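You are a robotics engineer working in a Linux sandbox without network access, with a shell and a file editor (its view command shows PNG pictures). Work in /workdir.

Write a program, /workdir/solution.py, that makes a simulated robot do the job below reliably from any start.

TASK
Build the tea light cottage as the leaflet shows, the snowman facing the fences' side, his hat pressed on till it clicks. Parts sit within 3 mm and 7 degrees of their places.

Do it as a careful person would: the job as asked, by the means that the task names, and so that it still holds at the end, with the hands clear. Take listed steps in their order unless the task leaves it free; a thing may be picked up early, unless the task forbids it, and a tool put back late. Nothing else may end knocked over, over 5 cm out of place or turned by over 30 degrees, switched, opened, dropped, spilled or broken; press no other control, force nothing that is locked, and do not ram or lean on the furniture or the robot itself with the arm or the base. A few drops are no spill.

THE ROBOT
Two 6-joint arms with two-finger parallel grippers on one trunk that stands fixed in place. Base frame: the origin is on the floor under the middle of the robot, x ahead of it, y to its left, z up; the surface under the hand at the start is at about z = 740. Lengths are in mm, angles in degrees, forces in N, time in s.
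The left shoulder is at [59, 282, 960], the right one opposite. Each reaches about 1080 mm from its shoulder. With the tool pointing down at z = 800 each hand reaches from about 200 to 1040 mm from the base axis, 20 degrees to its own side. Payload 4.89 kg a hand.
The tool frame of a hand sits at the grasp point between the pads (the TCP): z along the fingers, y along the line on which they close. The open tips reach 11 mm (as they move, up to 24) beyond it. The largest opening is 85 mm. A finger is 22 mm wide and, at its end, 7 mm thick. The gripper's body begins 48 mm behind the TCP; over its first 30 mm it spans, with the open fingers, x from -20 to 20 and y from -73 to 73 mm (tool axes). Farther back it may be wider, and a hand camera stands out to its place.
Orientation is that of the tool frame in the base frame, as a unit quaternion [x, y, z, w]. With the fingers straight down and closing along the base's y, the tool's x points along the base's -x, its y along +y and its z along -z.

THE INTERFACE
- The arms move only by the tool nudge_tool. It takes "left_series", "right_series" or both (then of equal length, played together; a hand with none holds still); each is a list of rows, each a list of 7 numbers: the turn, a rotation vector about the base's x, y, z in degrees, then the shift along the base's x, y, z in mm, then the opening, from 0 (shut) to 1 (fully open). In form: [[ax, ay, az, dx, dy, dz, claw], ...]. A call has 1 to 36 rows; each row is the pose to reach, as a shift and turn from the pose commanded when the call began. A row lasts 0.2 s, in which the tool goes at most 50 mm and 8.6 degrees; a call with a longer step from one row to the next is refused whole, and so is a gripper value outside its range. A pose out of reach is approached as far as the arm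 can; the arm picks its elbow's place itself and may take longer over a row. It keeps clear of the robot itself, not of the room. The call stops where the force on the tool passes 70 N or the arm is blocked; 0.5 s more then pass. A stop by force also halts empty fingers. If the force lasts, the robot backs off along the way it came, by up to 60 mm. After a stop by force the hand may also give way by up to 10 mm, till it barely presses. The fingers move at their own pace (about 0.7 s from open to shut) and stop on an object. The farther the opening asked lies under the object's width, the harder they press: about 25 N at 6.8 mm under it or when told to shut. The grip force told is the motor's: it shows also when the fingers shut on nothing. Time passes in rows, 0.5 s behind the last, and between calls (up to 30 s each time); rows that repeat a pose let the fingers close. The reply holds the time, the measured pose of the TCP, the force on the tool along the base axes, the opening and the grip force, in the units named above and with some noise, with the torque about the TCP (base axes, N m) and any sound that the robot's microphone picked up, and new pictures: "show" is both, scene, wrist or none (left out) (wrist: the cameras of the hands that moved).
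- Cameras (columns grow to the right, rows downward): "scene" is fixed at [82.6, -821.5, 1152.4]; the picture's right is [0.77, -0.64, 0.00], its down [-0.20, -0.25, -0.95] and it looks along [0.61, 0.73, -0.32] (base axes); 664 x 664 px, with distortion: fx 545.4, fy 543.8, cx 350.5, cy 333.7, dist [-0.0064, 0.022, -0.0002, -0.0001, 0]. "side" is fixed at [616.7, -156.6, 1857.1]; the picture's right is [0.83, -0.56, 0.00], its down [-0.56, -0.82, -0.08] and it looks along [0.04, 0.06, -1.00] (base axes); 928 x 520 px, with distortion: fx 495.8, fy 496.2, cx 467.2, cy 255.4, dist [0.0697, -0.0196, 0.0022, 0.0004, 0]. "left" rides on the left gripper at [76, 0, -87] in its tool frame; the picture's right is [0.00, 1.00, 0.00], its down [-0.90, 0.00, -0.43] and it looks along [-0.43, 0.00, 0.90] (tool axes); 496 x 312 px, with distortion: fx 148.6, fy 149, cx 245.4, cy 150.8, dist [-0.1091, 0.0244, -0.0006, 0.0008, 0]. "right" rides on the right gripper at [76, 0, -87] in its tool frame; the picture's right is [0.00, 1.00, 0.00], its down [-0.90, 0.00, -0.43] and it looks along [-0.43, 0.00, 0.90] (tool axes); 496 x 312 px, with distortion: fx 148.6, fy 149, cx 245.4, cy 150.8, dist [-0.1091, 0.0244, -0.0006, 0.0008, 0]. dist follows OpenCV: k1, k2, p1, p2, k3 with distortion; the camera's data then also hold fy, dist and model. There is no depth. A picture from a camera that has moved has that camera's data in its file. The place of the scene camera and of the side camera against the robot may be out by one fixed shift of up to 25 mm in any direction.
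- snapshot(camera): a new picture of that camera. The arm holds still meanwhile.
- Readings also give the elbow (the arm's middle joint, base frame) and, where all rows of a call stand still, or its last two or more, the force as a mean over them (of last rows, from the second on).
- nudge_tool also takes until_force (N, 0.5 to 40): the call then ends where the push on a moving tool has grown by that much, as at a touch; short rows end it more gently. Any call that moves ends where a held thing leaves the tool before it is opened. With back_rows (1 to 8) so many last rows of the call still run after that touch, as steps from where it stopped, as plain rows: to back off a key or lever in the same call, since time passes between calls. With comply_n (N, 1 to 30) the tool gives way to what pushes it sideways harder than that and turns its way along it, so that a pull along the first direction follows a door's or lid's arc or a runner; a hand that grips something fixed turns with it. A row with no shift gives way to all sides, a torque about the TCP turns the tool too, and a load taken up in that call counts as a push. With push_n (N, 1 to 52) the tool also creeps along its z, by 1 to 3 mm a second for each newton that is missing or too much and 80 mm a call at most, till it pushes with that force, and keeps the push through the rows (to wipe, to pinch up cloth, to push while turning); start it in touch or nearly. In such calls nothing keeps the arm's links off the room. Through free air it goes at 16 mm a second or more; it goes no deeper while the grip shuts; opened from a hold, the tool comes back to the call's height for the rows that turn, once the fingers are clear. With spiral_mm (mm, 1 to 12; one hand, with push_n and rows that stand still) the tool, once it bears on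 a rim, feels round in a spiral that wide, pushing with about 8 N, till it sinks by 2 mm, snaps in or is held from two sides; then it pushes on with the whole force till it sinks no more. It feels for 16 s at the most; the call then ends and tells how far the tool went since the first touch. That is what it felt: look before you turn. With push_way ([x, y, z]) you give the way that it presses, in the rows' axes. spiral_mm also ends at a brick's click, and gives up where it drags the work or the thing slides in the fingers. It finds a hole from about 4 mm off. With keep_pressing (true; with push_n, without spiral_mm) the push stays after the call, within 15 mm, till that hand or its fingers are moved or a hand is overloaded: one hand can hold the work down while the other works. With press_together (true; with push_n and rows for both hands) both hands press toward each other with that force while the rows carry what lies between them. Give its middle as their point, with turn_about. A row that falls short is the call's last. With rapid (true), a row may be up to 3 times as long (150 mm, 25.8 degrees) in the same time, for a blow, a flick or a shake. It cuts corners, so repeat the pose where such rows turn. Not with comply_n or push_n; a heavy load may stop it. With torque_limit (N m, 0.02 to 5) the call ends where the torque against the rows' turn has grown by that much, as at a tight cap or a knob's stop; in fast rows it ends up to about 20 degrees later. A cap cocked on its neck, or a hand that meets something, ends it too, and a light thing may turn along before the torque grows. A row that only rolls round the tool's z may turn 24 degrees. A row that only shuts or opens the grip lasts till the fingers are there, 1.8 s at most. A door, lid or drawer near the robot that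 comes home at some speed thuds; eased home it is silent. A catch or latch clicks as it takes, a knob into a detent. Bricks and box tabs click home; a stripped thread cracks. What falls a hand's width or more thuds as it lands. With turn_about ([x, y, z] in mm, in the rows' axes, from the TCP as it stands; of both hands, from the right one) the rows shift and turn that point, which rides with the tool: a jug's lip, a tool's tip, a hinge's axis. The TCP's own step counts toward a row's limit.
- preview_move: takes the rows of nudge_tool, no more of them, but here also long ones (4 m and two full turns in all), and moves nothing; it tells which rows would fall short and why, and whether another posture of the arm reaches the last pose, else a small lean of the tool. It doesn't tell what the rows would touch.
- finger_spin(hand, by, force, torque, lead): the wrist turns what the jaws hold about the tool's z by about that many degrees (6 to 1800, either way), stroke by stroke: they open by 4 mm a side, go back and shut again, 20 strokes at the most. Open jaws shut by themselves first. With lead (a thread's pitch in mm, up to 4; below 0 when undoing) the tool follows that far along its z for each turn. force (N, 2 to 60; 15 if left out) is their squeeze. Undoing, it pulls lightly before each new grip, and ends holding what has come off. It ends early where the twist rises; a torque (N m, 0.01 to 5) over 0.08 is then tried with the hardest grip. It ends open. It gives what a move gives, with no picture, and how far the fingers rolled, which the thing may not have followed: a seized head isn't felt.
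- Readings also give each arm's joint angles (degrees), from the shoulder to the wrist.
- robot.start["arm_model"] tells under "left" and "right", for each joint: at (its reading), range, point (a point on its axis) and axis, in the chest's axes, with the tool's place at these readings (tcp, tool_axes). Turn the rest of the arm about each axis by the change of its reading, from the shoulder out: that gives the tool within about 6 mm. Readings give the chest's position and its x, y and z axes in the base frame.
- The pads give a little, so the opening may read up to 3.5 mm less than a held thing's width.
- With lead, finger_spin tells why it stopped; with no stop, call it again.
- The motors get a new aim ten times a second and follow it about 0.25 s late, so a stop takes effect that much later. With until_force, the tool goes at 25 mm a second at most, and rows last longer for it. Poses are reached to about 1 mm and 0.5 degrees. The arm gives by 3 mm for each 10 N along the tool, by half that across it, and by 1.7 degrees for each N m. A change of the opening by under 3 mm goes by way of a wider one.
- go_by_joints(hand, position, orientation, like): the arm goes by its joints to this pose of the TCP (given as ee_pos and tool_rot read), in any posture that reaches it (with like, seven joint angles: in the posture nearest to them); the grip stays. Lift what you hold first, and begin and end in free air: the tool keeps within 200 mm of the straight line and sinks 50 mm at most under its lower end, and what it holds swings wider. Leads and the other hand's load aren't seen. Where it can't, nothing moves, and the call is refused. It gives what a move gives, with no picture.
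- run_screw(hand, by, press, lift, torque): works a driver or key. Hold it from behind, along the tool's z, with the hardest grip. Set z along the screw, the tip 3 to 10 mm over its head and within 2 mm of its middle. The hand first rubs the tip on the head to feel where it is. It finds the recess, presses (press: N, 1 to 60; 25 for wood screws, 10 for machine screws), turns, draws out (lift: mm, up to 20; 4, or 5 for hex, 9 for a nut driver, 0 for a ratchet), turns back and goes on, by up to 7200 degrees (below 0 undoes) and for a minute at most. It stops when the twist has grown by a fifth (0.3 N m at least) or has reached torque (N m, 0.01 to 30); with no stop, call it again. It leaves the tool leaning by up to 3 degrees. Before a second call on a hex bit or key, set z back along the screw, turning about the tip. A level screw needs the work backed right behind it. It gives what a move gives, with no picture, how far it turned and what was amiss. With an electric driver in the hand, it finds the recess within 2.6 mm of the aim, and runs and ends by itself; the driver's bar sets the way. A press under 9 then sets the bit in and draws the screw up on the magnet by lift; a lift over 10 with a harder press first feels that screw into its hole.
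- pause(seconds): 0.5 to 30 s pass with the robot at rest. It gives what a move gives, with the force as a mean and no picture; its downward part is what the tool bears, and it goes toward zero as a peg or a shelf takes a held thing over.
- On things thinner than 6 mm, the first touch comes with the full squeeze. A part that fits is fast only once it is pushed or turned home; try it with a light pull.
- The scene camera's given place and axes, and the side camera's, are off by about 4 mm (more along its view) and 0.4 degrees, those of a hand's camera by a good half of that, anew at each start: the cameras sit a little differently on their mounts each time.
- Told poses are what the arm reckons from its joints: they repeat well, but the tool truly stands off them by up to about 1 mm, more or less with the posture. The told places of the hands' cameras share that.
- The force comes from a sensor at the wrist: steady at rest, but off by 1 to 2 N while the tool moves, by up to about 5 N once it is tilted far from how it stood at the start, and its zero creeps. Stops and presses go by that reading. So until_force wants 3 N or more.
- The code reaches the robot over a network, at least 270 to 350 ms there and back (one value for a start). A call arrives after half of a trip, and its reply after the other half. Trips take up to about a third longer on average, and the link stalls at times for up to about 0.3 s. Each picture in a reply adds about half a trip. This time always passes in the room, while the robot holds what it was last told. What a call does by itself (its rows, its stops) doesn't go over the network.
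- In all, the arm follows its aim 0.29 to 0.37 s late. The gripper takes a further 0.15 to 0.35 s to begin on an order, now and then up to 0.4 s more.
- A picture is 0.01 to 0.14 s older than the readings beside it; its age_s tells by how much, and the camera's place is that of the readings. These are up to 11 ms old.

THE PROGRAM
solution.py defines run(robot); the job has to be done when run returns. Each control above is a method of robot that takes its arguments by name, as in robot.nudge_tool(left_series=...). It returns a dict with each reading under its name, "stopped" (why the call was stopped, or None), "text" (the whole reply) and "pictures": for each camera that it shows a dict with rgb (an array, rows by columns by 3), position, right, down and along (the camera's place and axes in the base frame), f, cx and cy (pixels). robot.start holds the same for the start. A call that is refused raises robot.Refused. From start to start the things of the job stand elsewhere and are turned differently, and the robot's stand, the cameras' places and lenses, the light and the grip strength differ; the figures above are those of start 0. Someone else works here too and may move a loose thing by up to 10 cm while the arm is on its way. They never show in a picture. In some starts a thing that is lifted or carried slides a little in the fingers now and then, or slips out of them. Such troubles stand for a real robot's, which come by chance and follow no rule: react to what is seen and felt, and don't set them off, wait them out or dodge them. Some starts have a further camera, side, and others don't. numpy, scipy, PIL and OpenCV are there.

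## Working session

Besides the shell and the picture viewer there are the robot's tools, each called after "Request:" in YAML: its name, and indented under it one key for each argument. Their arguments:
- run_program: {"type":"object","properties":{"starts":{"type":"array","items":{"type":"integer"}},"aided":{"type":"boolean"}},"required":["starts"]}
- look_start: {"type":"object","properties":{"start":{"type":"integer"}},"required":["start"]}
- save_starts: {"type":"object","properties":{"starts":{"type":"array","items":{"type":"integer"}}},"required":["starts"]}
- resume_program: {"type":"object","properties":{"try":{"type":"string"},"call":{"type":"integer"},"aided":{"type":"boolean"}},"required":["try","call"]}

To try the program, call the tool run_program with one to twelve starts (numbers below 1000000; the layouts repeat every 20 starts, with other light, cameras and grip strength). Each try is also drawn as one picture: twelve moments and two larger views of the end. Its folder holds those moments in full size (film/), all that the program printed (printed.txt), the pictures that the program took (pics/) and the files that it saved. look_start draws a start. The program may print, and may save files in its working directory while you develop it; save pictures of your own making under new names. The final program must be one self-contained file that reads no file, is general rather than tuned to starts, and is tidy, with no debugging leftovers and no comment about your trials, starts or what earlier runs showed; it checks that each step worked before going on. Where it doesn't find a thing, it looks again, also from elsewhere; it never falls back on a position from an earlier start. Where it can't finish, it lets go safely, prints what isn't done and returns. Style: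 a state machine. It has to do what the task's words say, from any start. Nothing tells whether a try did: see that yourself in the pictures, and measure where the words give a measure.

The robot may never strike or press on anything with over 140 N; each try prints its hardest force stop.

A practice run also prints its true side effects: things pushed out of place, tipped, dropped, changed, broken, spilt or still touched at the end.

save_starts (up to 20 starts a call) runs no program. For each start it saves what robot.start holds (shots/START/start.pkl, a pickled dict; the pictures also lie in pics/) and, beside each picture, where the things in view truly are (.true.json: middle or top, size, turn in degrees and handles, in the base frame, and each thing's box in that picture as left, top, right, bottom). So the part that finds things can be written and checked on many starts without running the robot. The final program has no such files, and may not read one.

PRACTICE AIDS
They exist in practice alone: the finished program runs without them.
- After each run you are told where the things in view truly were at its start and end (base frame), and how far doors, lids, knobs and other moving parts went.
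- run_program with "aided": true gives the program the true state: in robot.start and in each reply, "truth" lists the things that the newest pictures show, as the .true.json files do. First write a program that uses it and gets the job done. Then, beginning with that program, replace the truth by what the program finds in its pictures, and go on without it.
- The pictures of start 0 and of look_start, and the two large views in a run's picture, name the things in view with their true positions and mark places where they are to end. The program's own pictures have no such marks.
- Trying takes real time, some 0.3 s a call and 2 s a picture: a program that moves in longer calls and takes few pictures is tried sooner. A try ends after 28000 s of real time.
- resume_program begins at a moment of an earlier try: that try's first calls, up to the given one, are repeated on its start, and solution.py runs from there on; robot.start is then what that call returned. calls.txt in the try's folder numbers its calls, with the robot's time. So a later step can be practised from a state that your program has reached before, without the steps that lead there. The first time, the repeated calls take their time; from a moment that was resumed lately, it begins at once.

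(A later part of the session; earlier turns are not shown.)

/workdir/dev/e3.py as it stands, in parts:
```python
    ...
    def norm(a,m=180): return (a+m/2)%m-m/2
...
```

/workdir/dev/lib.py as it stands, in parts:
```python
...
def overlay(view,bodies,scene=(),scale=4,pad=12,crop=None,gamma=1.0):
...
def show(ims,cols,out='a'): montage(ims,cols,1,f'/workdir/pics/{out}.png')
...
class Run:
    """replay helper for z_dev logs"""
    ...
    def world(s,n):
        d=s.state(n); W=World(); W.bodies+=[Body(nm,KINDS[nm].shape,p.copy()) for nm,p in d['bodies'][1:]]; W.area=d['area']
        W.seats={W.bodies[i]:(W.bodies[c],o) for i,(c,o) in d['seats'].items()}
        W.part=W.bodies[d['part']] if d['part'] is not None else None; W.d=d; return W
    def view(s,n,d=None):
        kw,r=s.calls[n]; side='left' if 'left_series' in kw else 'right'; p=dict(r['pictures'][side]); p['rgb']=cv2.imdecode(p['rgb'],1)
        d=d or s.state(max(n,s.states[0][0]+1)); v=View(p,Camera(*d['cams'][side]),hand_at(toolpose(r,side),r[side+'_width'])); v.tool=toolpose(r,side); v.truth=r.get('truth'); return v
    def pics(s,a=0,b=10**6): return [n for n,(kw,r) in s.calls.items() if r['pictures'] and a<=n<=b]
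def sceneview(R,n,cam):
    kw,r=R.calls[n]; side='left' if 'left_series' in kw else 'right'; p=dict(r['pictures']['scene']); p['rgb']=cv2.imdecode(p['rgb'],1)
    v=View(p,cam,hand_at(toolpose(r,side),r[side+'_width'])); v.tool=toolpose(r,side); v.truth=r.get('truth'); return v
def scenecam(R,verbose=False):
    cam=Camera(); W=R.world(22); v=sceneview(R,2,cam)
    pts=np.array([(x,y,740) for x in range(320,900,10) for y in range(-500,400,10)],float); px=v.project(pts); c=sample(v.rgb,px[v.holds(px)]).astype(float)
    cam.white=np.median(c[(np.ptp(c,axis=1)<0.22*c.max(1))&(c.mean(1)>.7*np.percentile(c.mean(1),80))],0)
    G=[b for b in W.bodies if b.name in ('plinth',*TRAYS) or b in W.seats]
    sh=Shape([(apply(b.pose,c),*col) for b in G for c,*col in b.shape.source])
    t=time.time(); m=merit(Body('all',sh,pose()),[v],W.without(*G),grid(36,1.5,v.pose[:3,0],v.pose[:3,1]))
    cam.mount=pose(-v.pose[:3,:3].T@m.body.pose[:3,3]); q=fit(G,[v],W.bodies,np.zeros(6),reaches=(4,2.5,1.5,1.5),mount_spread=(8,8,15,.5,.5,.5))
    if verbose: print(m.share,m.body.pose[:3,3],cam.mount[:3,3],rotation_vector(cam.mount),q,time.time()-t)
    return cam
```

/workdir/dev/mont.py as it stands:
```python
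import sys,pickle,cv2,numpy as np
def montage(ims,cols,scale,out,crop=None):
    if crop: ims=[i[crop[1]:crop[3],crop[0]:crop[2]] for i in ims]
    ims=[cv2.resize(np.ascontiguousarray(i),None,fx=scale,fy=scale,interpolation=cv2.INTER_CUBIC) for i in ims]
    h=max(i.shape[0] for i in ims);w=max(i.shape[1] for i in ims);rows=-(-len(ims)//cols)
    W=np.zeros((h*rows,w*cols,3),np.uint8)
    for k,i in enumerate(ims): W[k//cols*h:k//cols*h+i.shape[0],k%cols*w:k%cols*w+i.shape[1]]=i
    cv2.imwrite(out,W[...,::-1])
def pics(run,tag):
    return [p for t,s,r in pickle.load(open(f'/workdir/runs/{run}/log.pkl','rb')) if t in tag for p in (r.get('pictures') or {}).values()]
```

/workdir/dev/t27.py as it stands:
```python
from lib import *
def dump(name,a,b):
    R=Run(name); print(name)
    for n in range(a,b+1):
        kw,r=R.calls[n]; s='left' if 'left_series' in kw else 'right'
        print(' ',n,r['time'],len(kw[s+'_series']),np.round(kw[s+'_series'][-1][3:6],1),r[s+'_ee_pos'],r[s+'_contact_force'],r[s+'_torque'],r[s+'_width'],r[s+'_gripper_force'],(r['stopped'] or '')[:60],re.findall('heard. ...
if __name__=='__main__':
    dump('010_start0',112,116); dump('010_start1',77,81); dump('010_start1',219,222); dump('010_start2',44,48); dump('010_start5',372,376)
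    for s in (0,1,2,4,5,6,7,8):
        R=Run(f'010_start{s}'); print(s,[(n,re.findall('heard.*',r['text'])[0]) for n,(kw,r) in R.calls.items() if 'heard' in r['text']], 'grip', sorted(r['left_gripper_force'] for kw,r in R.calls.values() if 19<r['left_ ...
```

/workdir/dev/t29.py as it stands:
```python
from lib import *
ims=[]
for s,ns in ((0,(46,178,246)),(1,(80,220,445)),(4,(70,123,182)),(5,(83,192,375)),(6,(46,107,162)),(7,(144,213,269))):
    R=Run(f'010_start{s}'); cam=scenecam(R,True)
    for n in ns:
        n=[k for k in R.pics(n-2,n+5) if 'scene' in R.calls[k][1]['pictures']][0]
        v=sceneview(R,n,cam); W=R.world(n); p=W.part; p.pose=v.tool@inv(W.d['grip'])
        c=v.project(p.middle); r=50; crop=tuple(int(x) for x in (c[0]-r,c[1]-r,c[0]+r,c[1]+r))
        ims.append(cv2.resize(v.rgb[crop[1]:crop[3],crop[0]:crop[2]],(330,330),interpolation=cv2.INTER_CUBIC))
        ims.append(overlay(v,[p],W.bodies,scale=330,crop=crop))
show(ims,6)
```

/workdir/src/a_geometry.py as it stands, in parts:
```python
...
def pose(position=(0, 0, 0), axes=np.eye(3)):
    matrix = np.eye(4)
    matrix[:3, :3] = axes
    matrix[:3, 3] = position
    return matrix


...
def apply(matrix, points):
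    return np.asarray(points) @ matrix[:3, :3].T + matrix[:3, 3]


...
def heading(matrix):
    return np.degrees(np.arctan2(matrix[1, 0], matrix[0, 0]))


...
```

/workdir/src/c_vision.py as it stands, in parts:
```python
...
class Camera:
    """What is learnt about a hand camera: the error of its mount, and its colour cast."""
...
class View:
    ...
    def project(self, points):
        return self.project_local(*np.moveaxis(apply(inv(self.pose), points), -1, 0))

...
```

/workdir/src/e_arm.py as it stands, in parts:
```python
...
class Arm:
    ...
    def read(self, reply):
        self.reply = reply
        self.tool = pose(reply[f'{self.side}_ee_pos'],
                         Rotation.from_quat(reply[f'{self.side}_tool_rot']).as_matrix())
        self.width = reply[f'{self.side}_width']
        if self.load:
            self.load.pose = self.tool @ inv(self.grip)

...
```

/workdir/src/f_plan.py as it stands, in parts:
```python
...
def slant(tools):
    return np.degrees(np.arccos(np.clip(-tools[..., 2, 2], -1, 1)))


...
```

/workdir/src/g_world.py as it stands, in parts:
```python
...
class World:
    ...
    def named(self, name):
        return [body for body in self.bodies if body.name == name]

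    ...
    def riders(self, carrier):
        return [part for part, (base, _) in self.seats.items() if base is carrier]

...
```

```bash
cd /workdir/dev; export OMP_NUM_THREADS=1 OPENBLAS_NUM_THREADS=1; cat > t30.py <<'E'
from lib import *
R=Run('010_start6'); ims=[]
for n in R.pics(44,49)+R.pics(105,109):
    v=R.view(n); W=R.world(n+1); p=W.part; p.pose=v.tool@inv(W.d['grip']); pl=W.named('plinth')[0]
    print(n,v.tool[:3,3],heading(v.tool),pl.pose[:3,3],heading(pl.pose),[ (t['centre'],t['yaw']) for t in v.truth if 'plinth' in t['name']])
    c=v.project(p.pose[:3,3]); crop=(int(c[0]-70),int(c[1]-50),int(c[0]+70),int(c[1]+50))
    ims.append(cv2.resize(v.rgb[crop[1]:crop[3],crop[0]:crop[2]],None,fx=5,fy=5,interpolation=cv2.INTER_CUBIC))
    ims.append(overlay(v,[p,pl],W.bodies,scale=5,crop=crop))
show(ims,2)
E
python3 t30.py
```

```text
49 [702.3  19.2 879.9] 67.41170152688463 [642.07  16.78 760.66] 157.59170096500168 [([643.0, 18.0, 752.0], 158.0)]
106 [702.   19.8 880.2] 67.98386689450112 [641.89  17.   760.65] 157.54697857071318 [([643.0, 18.0, 752.0], 158.0)]
107 [689.8  15.9 851.2] 67.57090889477617 [642.09  16.71 760.61] 157.55807717311345 [([643.0, 18.0, 752.0], 158.0)]
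```

View /workdir/pics/a.png

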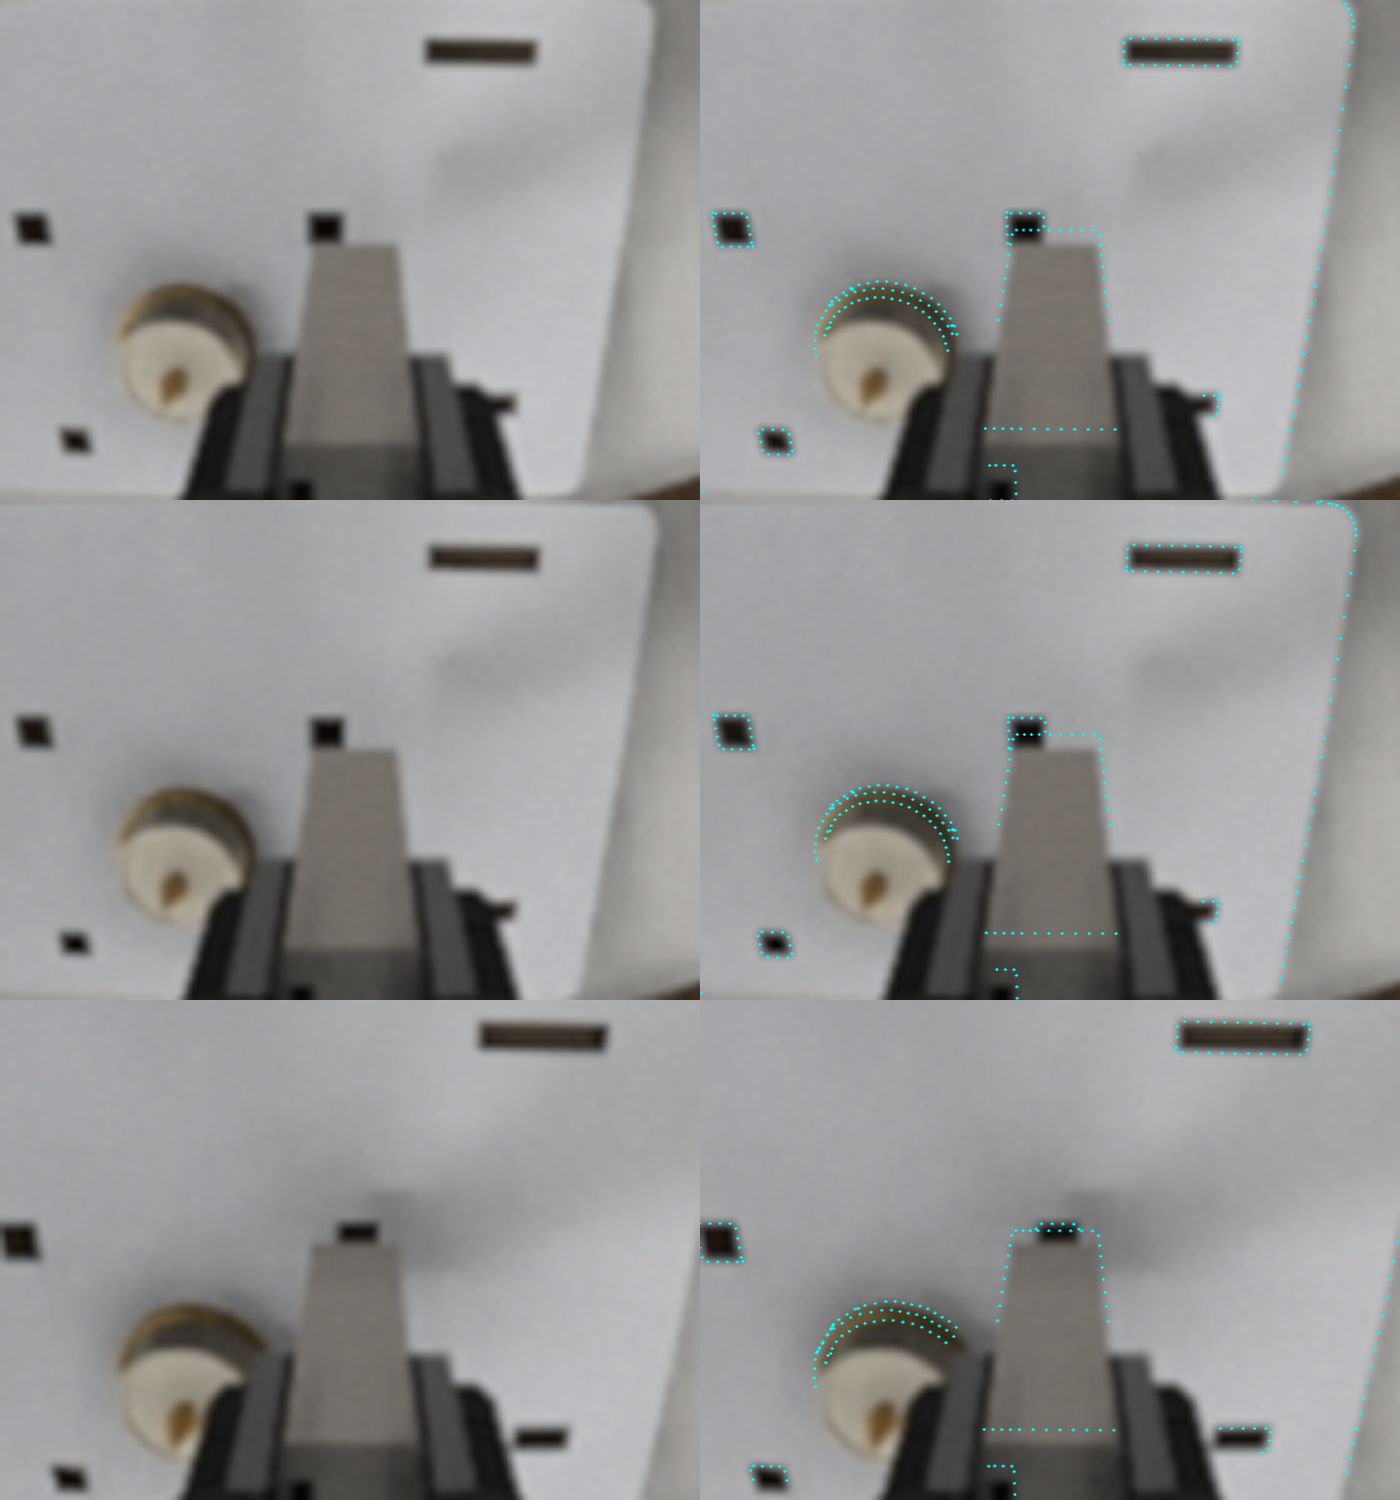

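```bash
cd /workdir/dev; export OMP_NUM_THREADS=1 OPENBLAS_NUM_THREADS=1; cat > t30.py <<'E'
from lib import *
from t27 import dump
dump('010_start6',39,50)
R=Run('010_start6'); ims=[]
for n in R.pics(39,42):
    v=R.view(n); W=R.world(44); p=W.part; pl=W.named('small tray')[0]
    print(n,v.tool[:3,3],heading(v.tool),p.pose[:3,3],(pl.pose@W.seats[p][1])[:3,3],[ (t['centre'],t['yaw']) for t in v.truth if 'post' in t['name']],[q.middle for q in W.named('post')])
    c=v.project(p.middle); crop=(int(c[0]-70),int(c[1]-60),int(c[0]+70),int(c[1]+60))
    ims.append(cv2.resize(v.rgb[crop[1]:crop[3],crop[0]:crop[2]],None,fx=5,fy=5,interpolation=cv2.INTER_CUBIC))
    ims.append(overlay(v,[pl]+W.riders(pl),W.bodies,scale=5,crop=crop))
show(ims,2)
E
python3 t30.py
```

```text
010_start6
  39 170.4 20 [-190.8 -370.1  179.6] [443.2, -374.2, 1049.6] [-0.8, -0.5, -0.1] [0.05, -0.08, 0.0] 85.3 0.1  []
  40 171.7 1 [-13.6 -26.4   0. ] [429.9, -399.4, 1049.6] [-0.8, -0.4, -0.3] [0.06, -0.11, 0.0] 85.3 0.0  []
  41 175.5 14 [  47.1  161.5 -134.6] [477.1, 451.7, 915.3] [-0.5, 0.0, 0.0] [0.0, -0.07, 0.0] 85.3 0.0  []
  42 178.1 7 [ 54.1 -64.7 -10. ] [531.8, 386.8, 905.2] [-0.3, -0.5, -0.2] [0.06, -0.04, 0.01] 85.3 0.1  []
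  43 180.8 2 [0. 0. 0.] [531.8, 386.7, 905.2] [0.0, -0.2, -0.1] [0.03, 0.0, 0.01] 32.0 0.2  []
  44 182.2 2 [ -0.1   0.2 -29.9] [531.1, 387.1, 875.2] [0.2, -0.1, -0.2] [0.01, 0.01, 0.01] 32.0 0.0  []
  45 185.8 13 [ -0.  -0. -45.] [531.5, 387.2, 830.5] [0.0, 0.1, -0.1] [0.0, -0.02, 0.0] 32.0 0.0  []
  46 187.9 2 [0. 0. 0.] [531.4, 387.2, 830.5] [-0.7, 0.0, 0.4] [0.0, -0.11, 0.0] 20.1 39.2  []
  47 189.8 4 [ 0.  0. 25.] [530.8, 387.3, 855.9] [-0.2, -0.1, -0.5] [0.01, -0.03, -0.01] 20.1 39.2  []
  48 195.1 20 [ 152.  -326.5  104.2] [683.0, 60.2, 959.5] [-0.8, -0.5, -0.6] [0.06, -0.1, -0.01] 20.1 38.5  []
  49 197.5 7 [ 19.  -40.8 -80. ] [702.3, 19.2, 879.9] [-0.3, -0.1, 0.0] [0.02, -0.04, 0.01] 20.1 39.1  []
  50 200.2 6 [-11.8  -3.8 -28.4] [690.2, 16.5, 851.0] [-0.3, -0.3, 0.2] [0.05, -0.05, 0.01] 20.1 38.9  []
41 [477.1 451.7 915.3] -164.12904039961865 [530.99 386.95 746.06] [531.02 387.01 746.06] [([532.0, 387.0, 789.0], -74.0), ([549.0, 328.0, 789.0], -74.0), ([566.0, 268.0, 789.0], -74.0), ([583.0, 209.0, 789.0], -74.0)] [array([531.03, 386.96, 789.06]), array([548.08, 327.4 , 789.06]), array([565.1 , 267.78, 789.06]), array([582.12, 208.17, 789.06])]
42 [531.8 386.8 905.2] -164.12904039961865 [530.99 386.95 746.06] [531.02 387.01 746.06] [([532.0, 387.0, 789.0], -74.0), ([549.0, 328.0, 789.0], -74.0), ([566.0, 268.0, 789.0], -74.0), ([583.0, 209.0, 789.0], -74.0)] [array([531.03, 386.96, 789.06]), array([548.08, 327.4 , 789.06]), array([565.1 , 267.78, 789.06]), array([582.12, 208.17, 789.06])]
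```

View /workdir/pics/a.png

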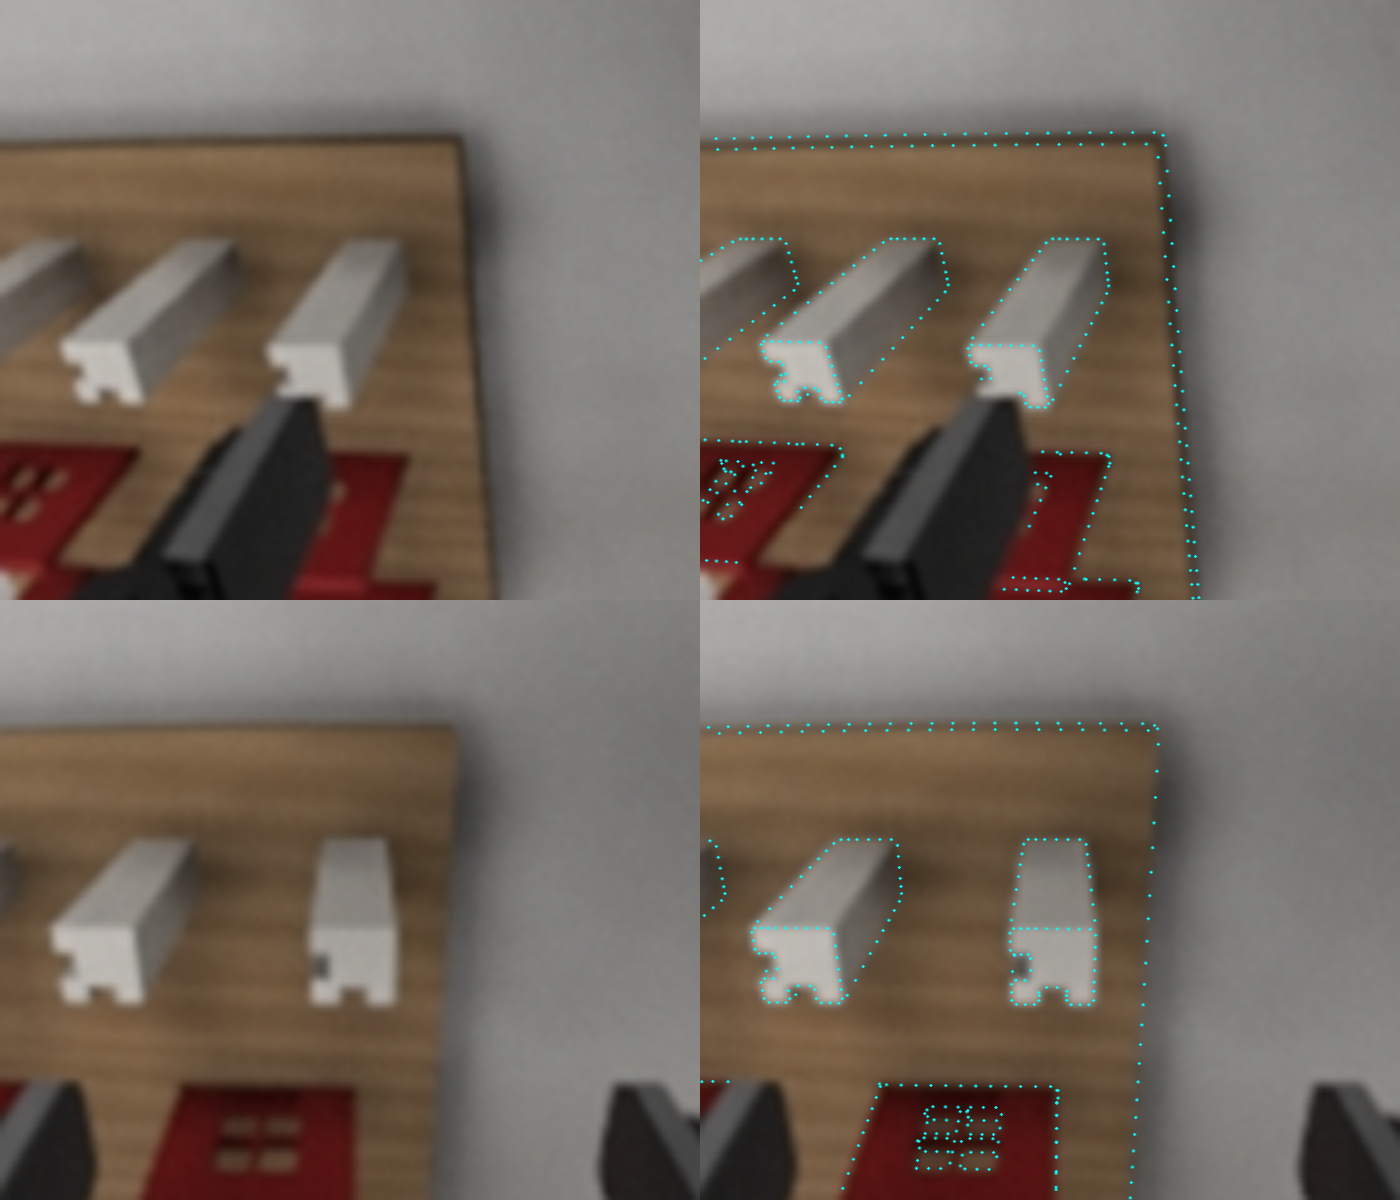

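```bash
cd /workdir/dev; export OMP_NUM_THREADS=1 OPENBLAS_NUM_THREADS=1; python3 - <<'E'
import re
s=open('lib.py').read()
s=s.replace("cam=Camera(); W=R.world(22); v=sceneview(R,2,cam)","cam=Camera(); W=R.world(22); n0=[n for n in R.pics() if 'scene' in R.calls[n][1]['pictures']]; v=sceneview(R,n0[0],cam); v.n=n0[0]")
open('lib.py','w').write(s)
E
python3 -c "
from lib import *
for s in (0,1,2,4,5,6,7,8):
    R=Run(f'010_start{s}'); print([n for n in R.pics() if 'scene' in R.calls[n][1]['pictures']][:6]); scenecam(R,True)
"; python3 t29.py >/dev/null
```

```text
[3, 19, 20, 21, 29, 30]
0.8307755812722204 [-13.6    9.46  -4.26] [15.73 -2.09  1.83] [0.11 0.16 0.28] 0.8682724726849034 1.0262291431427002
[3, 19, 20, 21, 29, 30]
0.8090165154979156 [ 3.93 -2.87 -5.71] [-4.4  -7.63 12.79] [-0.05 -0.02  0.25] 0.8851621673863869 0.7228820323944092
[3, 19, 20, 21, 29, 30]
0.8552700059984923 [-6.95  3.22 -5.79] [ 4.45 -5.38 10.02] [-0.06  0.16  0.04] 0.8810188308704883 0.8228850364685059
[3, 19, 20, 21, 29, 30]
0.816111434938612 [-9.83  4.22 -5.63] [13.12 -9.89 16.65] [-0.22 -0.09 -0.26] 0.8794187714622878 0.7405202388763428
[3, 19, 20, 21, 29, 30]
0.8485874911757509 [-3.58  9.34  9.55] [  1.77   1.41 -14.05] [-0.38  0.34  0.12] 0.7764610337080841 0.6808843612670898
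[3, 19, 20, 21, 29, 30]
0.8458465680790335 [10.59 -2.18  5.41] [  0.6    4.04 -16.27] [-0.07 -0.42 -0.03] 0.8679413297180899 0.7868447303771973
[3, 19, 20, 21, 29, 30]
0.7911589606431384 [ 9.16 -5.51 -7.22] [-13.15  -3.74   2.18] [ 0.22  0.02 -0.06] 0.8595447342647751 1.096529483795166
[3, 19, 20, 21, 29, 30]
0.8019846678577149 [ -2.9   -1.98 -13.12] [-10.01 -12.94  15.84] [-0.02  0.34  0.15] 0.8658147609682667 0.5885829925537109Traceback (most recent call last):
  File "/workdir/dev/t29.py", line 6, in <module>
    n=[k for k in R.pics(n-2,n+5) if 'scene' in R.calls[k][1]['pictures']][0]
      ~~~~~~~~~~~~~~~~~~~~~~~~~~~~~~~~~~~~~~~~~~~~~~~~~~~~~~~~~~~~~~~~~~~~^^^
IndexError: list index out of range
```

View /workdir/pics/a.png

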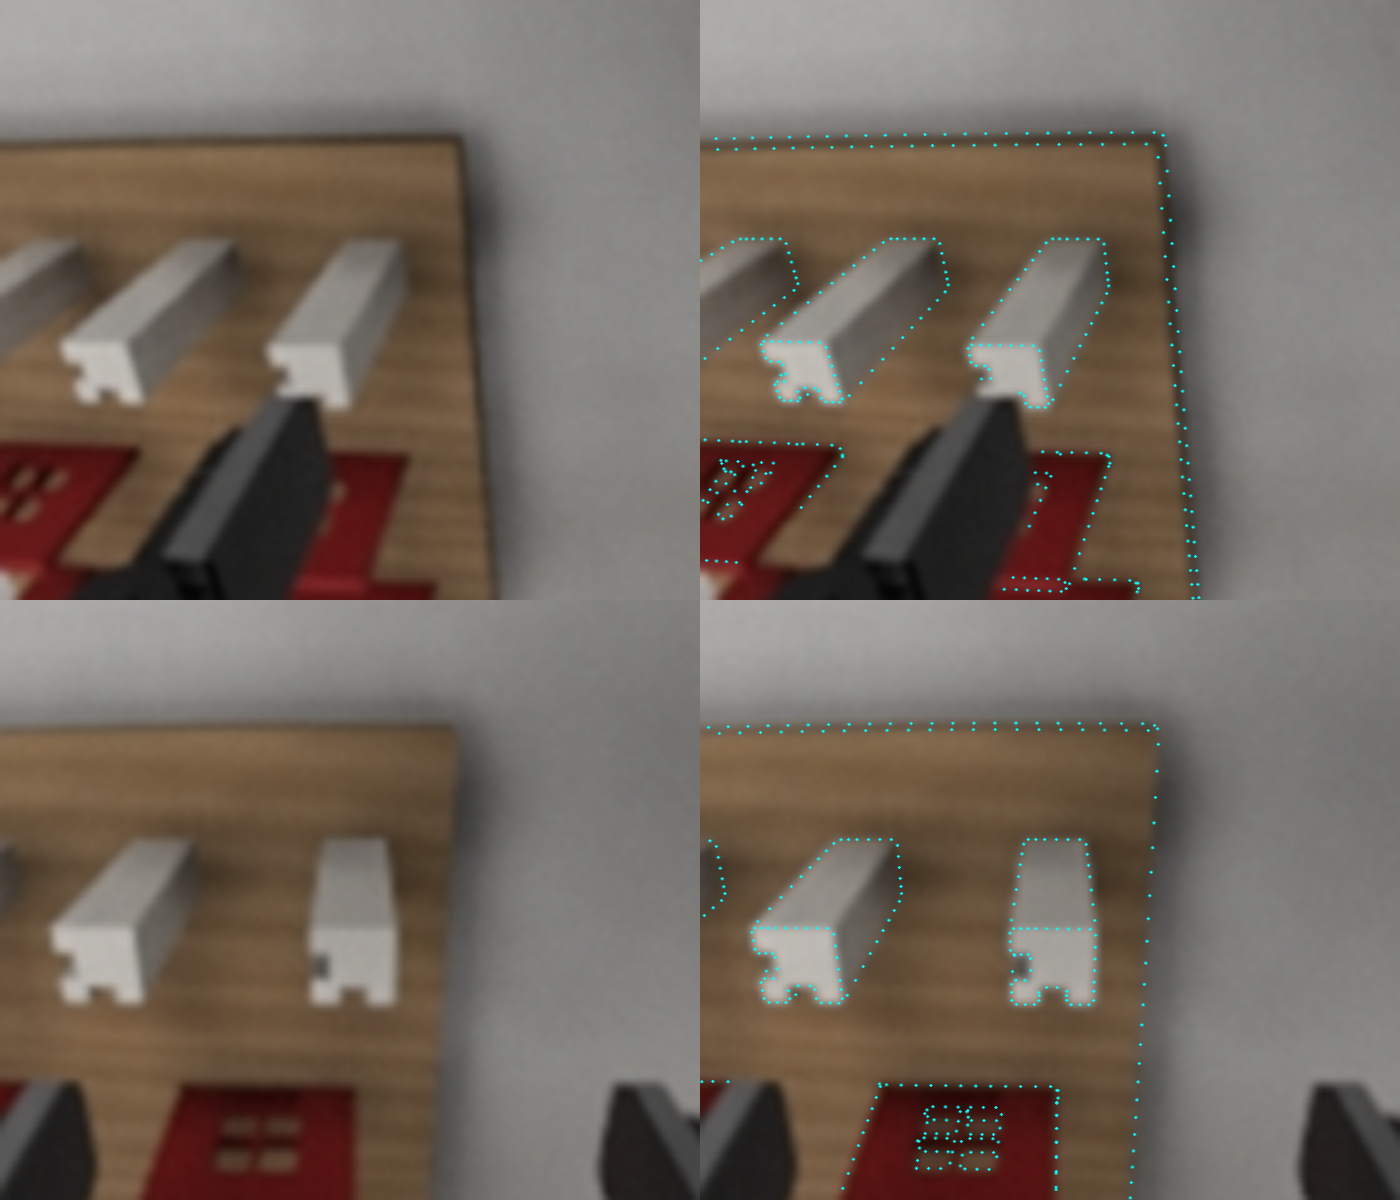

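```bash
cd /workdir/dev; export OMP_NUM_THREADS=1 OPENBLAS_NUM_THREADS=1; cat >> lib.py <<'E'
def loadviews(R,kinds=('carry',)):
    """(n, world with the part at its pose as gripped, own view, truth entry) for each look with a load"""
    grip=None
    for n,k,d in R.states:
        if k=='pick': grip=d['grip']
        if k in kinds and R.calls[n][1]['pictures']:
            W=R.world(n+1); v=R.view(n); p=W.part; p.pose=v.tool@inv(grip); W.grip=grip
            c=[t for t in v.truth if p.name.split()[-1] in t['name'] and (p.name in t['name'] or 'gable' not in p.name)]
            yield n,W,v,(min(c,key=lambda t:norm(p.middle-t['centre'])) if c else None)
E
cat > t29.py <<'E'
from lib import *
ims=[]
for s,want in ((6,(49,)),(1,(220,445)),(4,(70,123)),(5,(83,192,263)),(7,(144,213,269,300))):
    R=Run(f'010_start{s}'); cam=scenecam(R); LV=list(loadviews(R))
    for w in want:
        n,W,v0,t=min(LV,key=lambda x:abs(x[0]-w)); p=W.part
        v=sceneview(R,n,cam)
        c=v.project(p.middle); r=50; crop=tuple(int(x) for x in (c[0]-r,c[1]-r,c[0]+r,c[1]+r))
        ims.append(cv2.resize(v.rgb[crop[1]:crop[3],crop[0]:crop[2]],(330,330),interpolation=cv2.INTER_CUBIC))
        ims.append(overlay(v,[p],W.bodies,scale=330,crop=crop))
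show(ims,6)
E
python3 t29.py
```

```text
(no output)
```

View /workdir/pics/a.png

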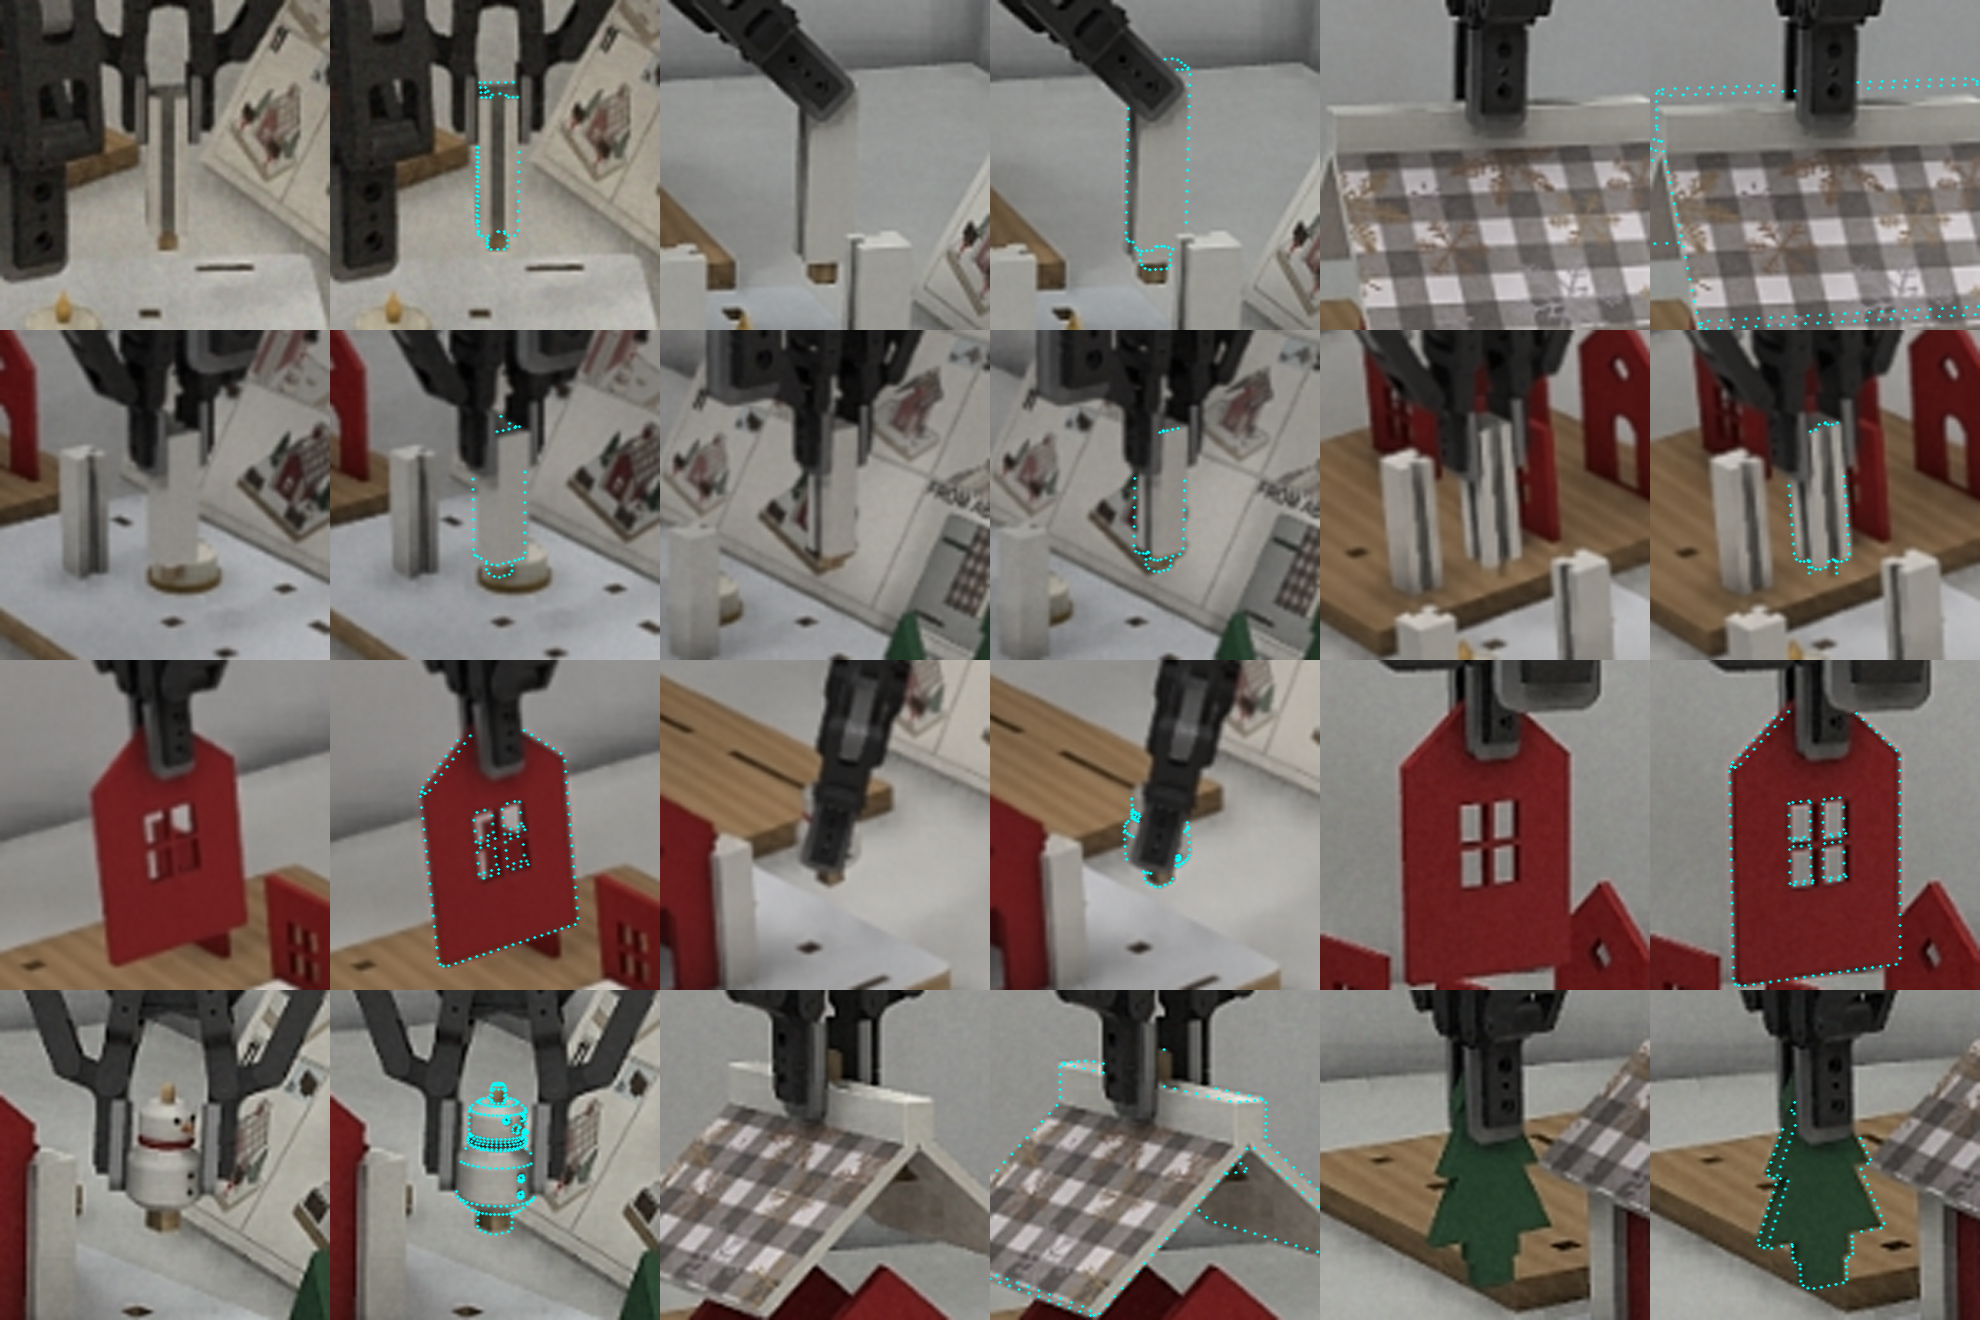

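```bash
cd /workdir/dev; export OMP_NUM_THREADS=1 OPENBLAS_NUM_THREADS=1; cat > t31.py <<'E'
from lib import *
ims=[]
for s in (0,1,2,4,5,6,7,8):
    R=Run(f'010_start{s}'); last=None
    for n,W,v,t in loadviews(R):
        p=W.part
        if p.name!='post' or slant(v.tool)>5: continue
        if last is not None and norm(last-W.grip)<1e-6 and s not in (4,): continue
        last=W.grip
        c=v.project(apply(v.tool,(10,0,30))); crop=(int(c[0]-22),int(c[1]-30),int(c[0]+22),int(c[1]+42))
        im=overlay(v,[p],W.bodies,scale=4,crop=crop,gamma=.8); e=v.tool[:3,:3].T@(t['centre']-p.middle)
        cv2.putText(im,f'{s}:{n} {e[0]:.1f} {e[2]:.1f}',(2,14),0,.5,(255,0,0),1); ims.append(im)
show(ims,10)
E
python3 t31.py
```

```text
(no output)
```

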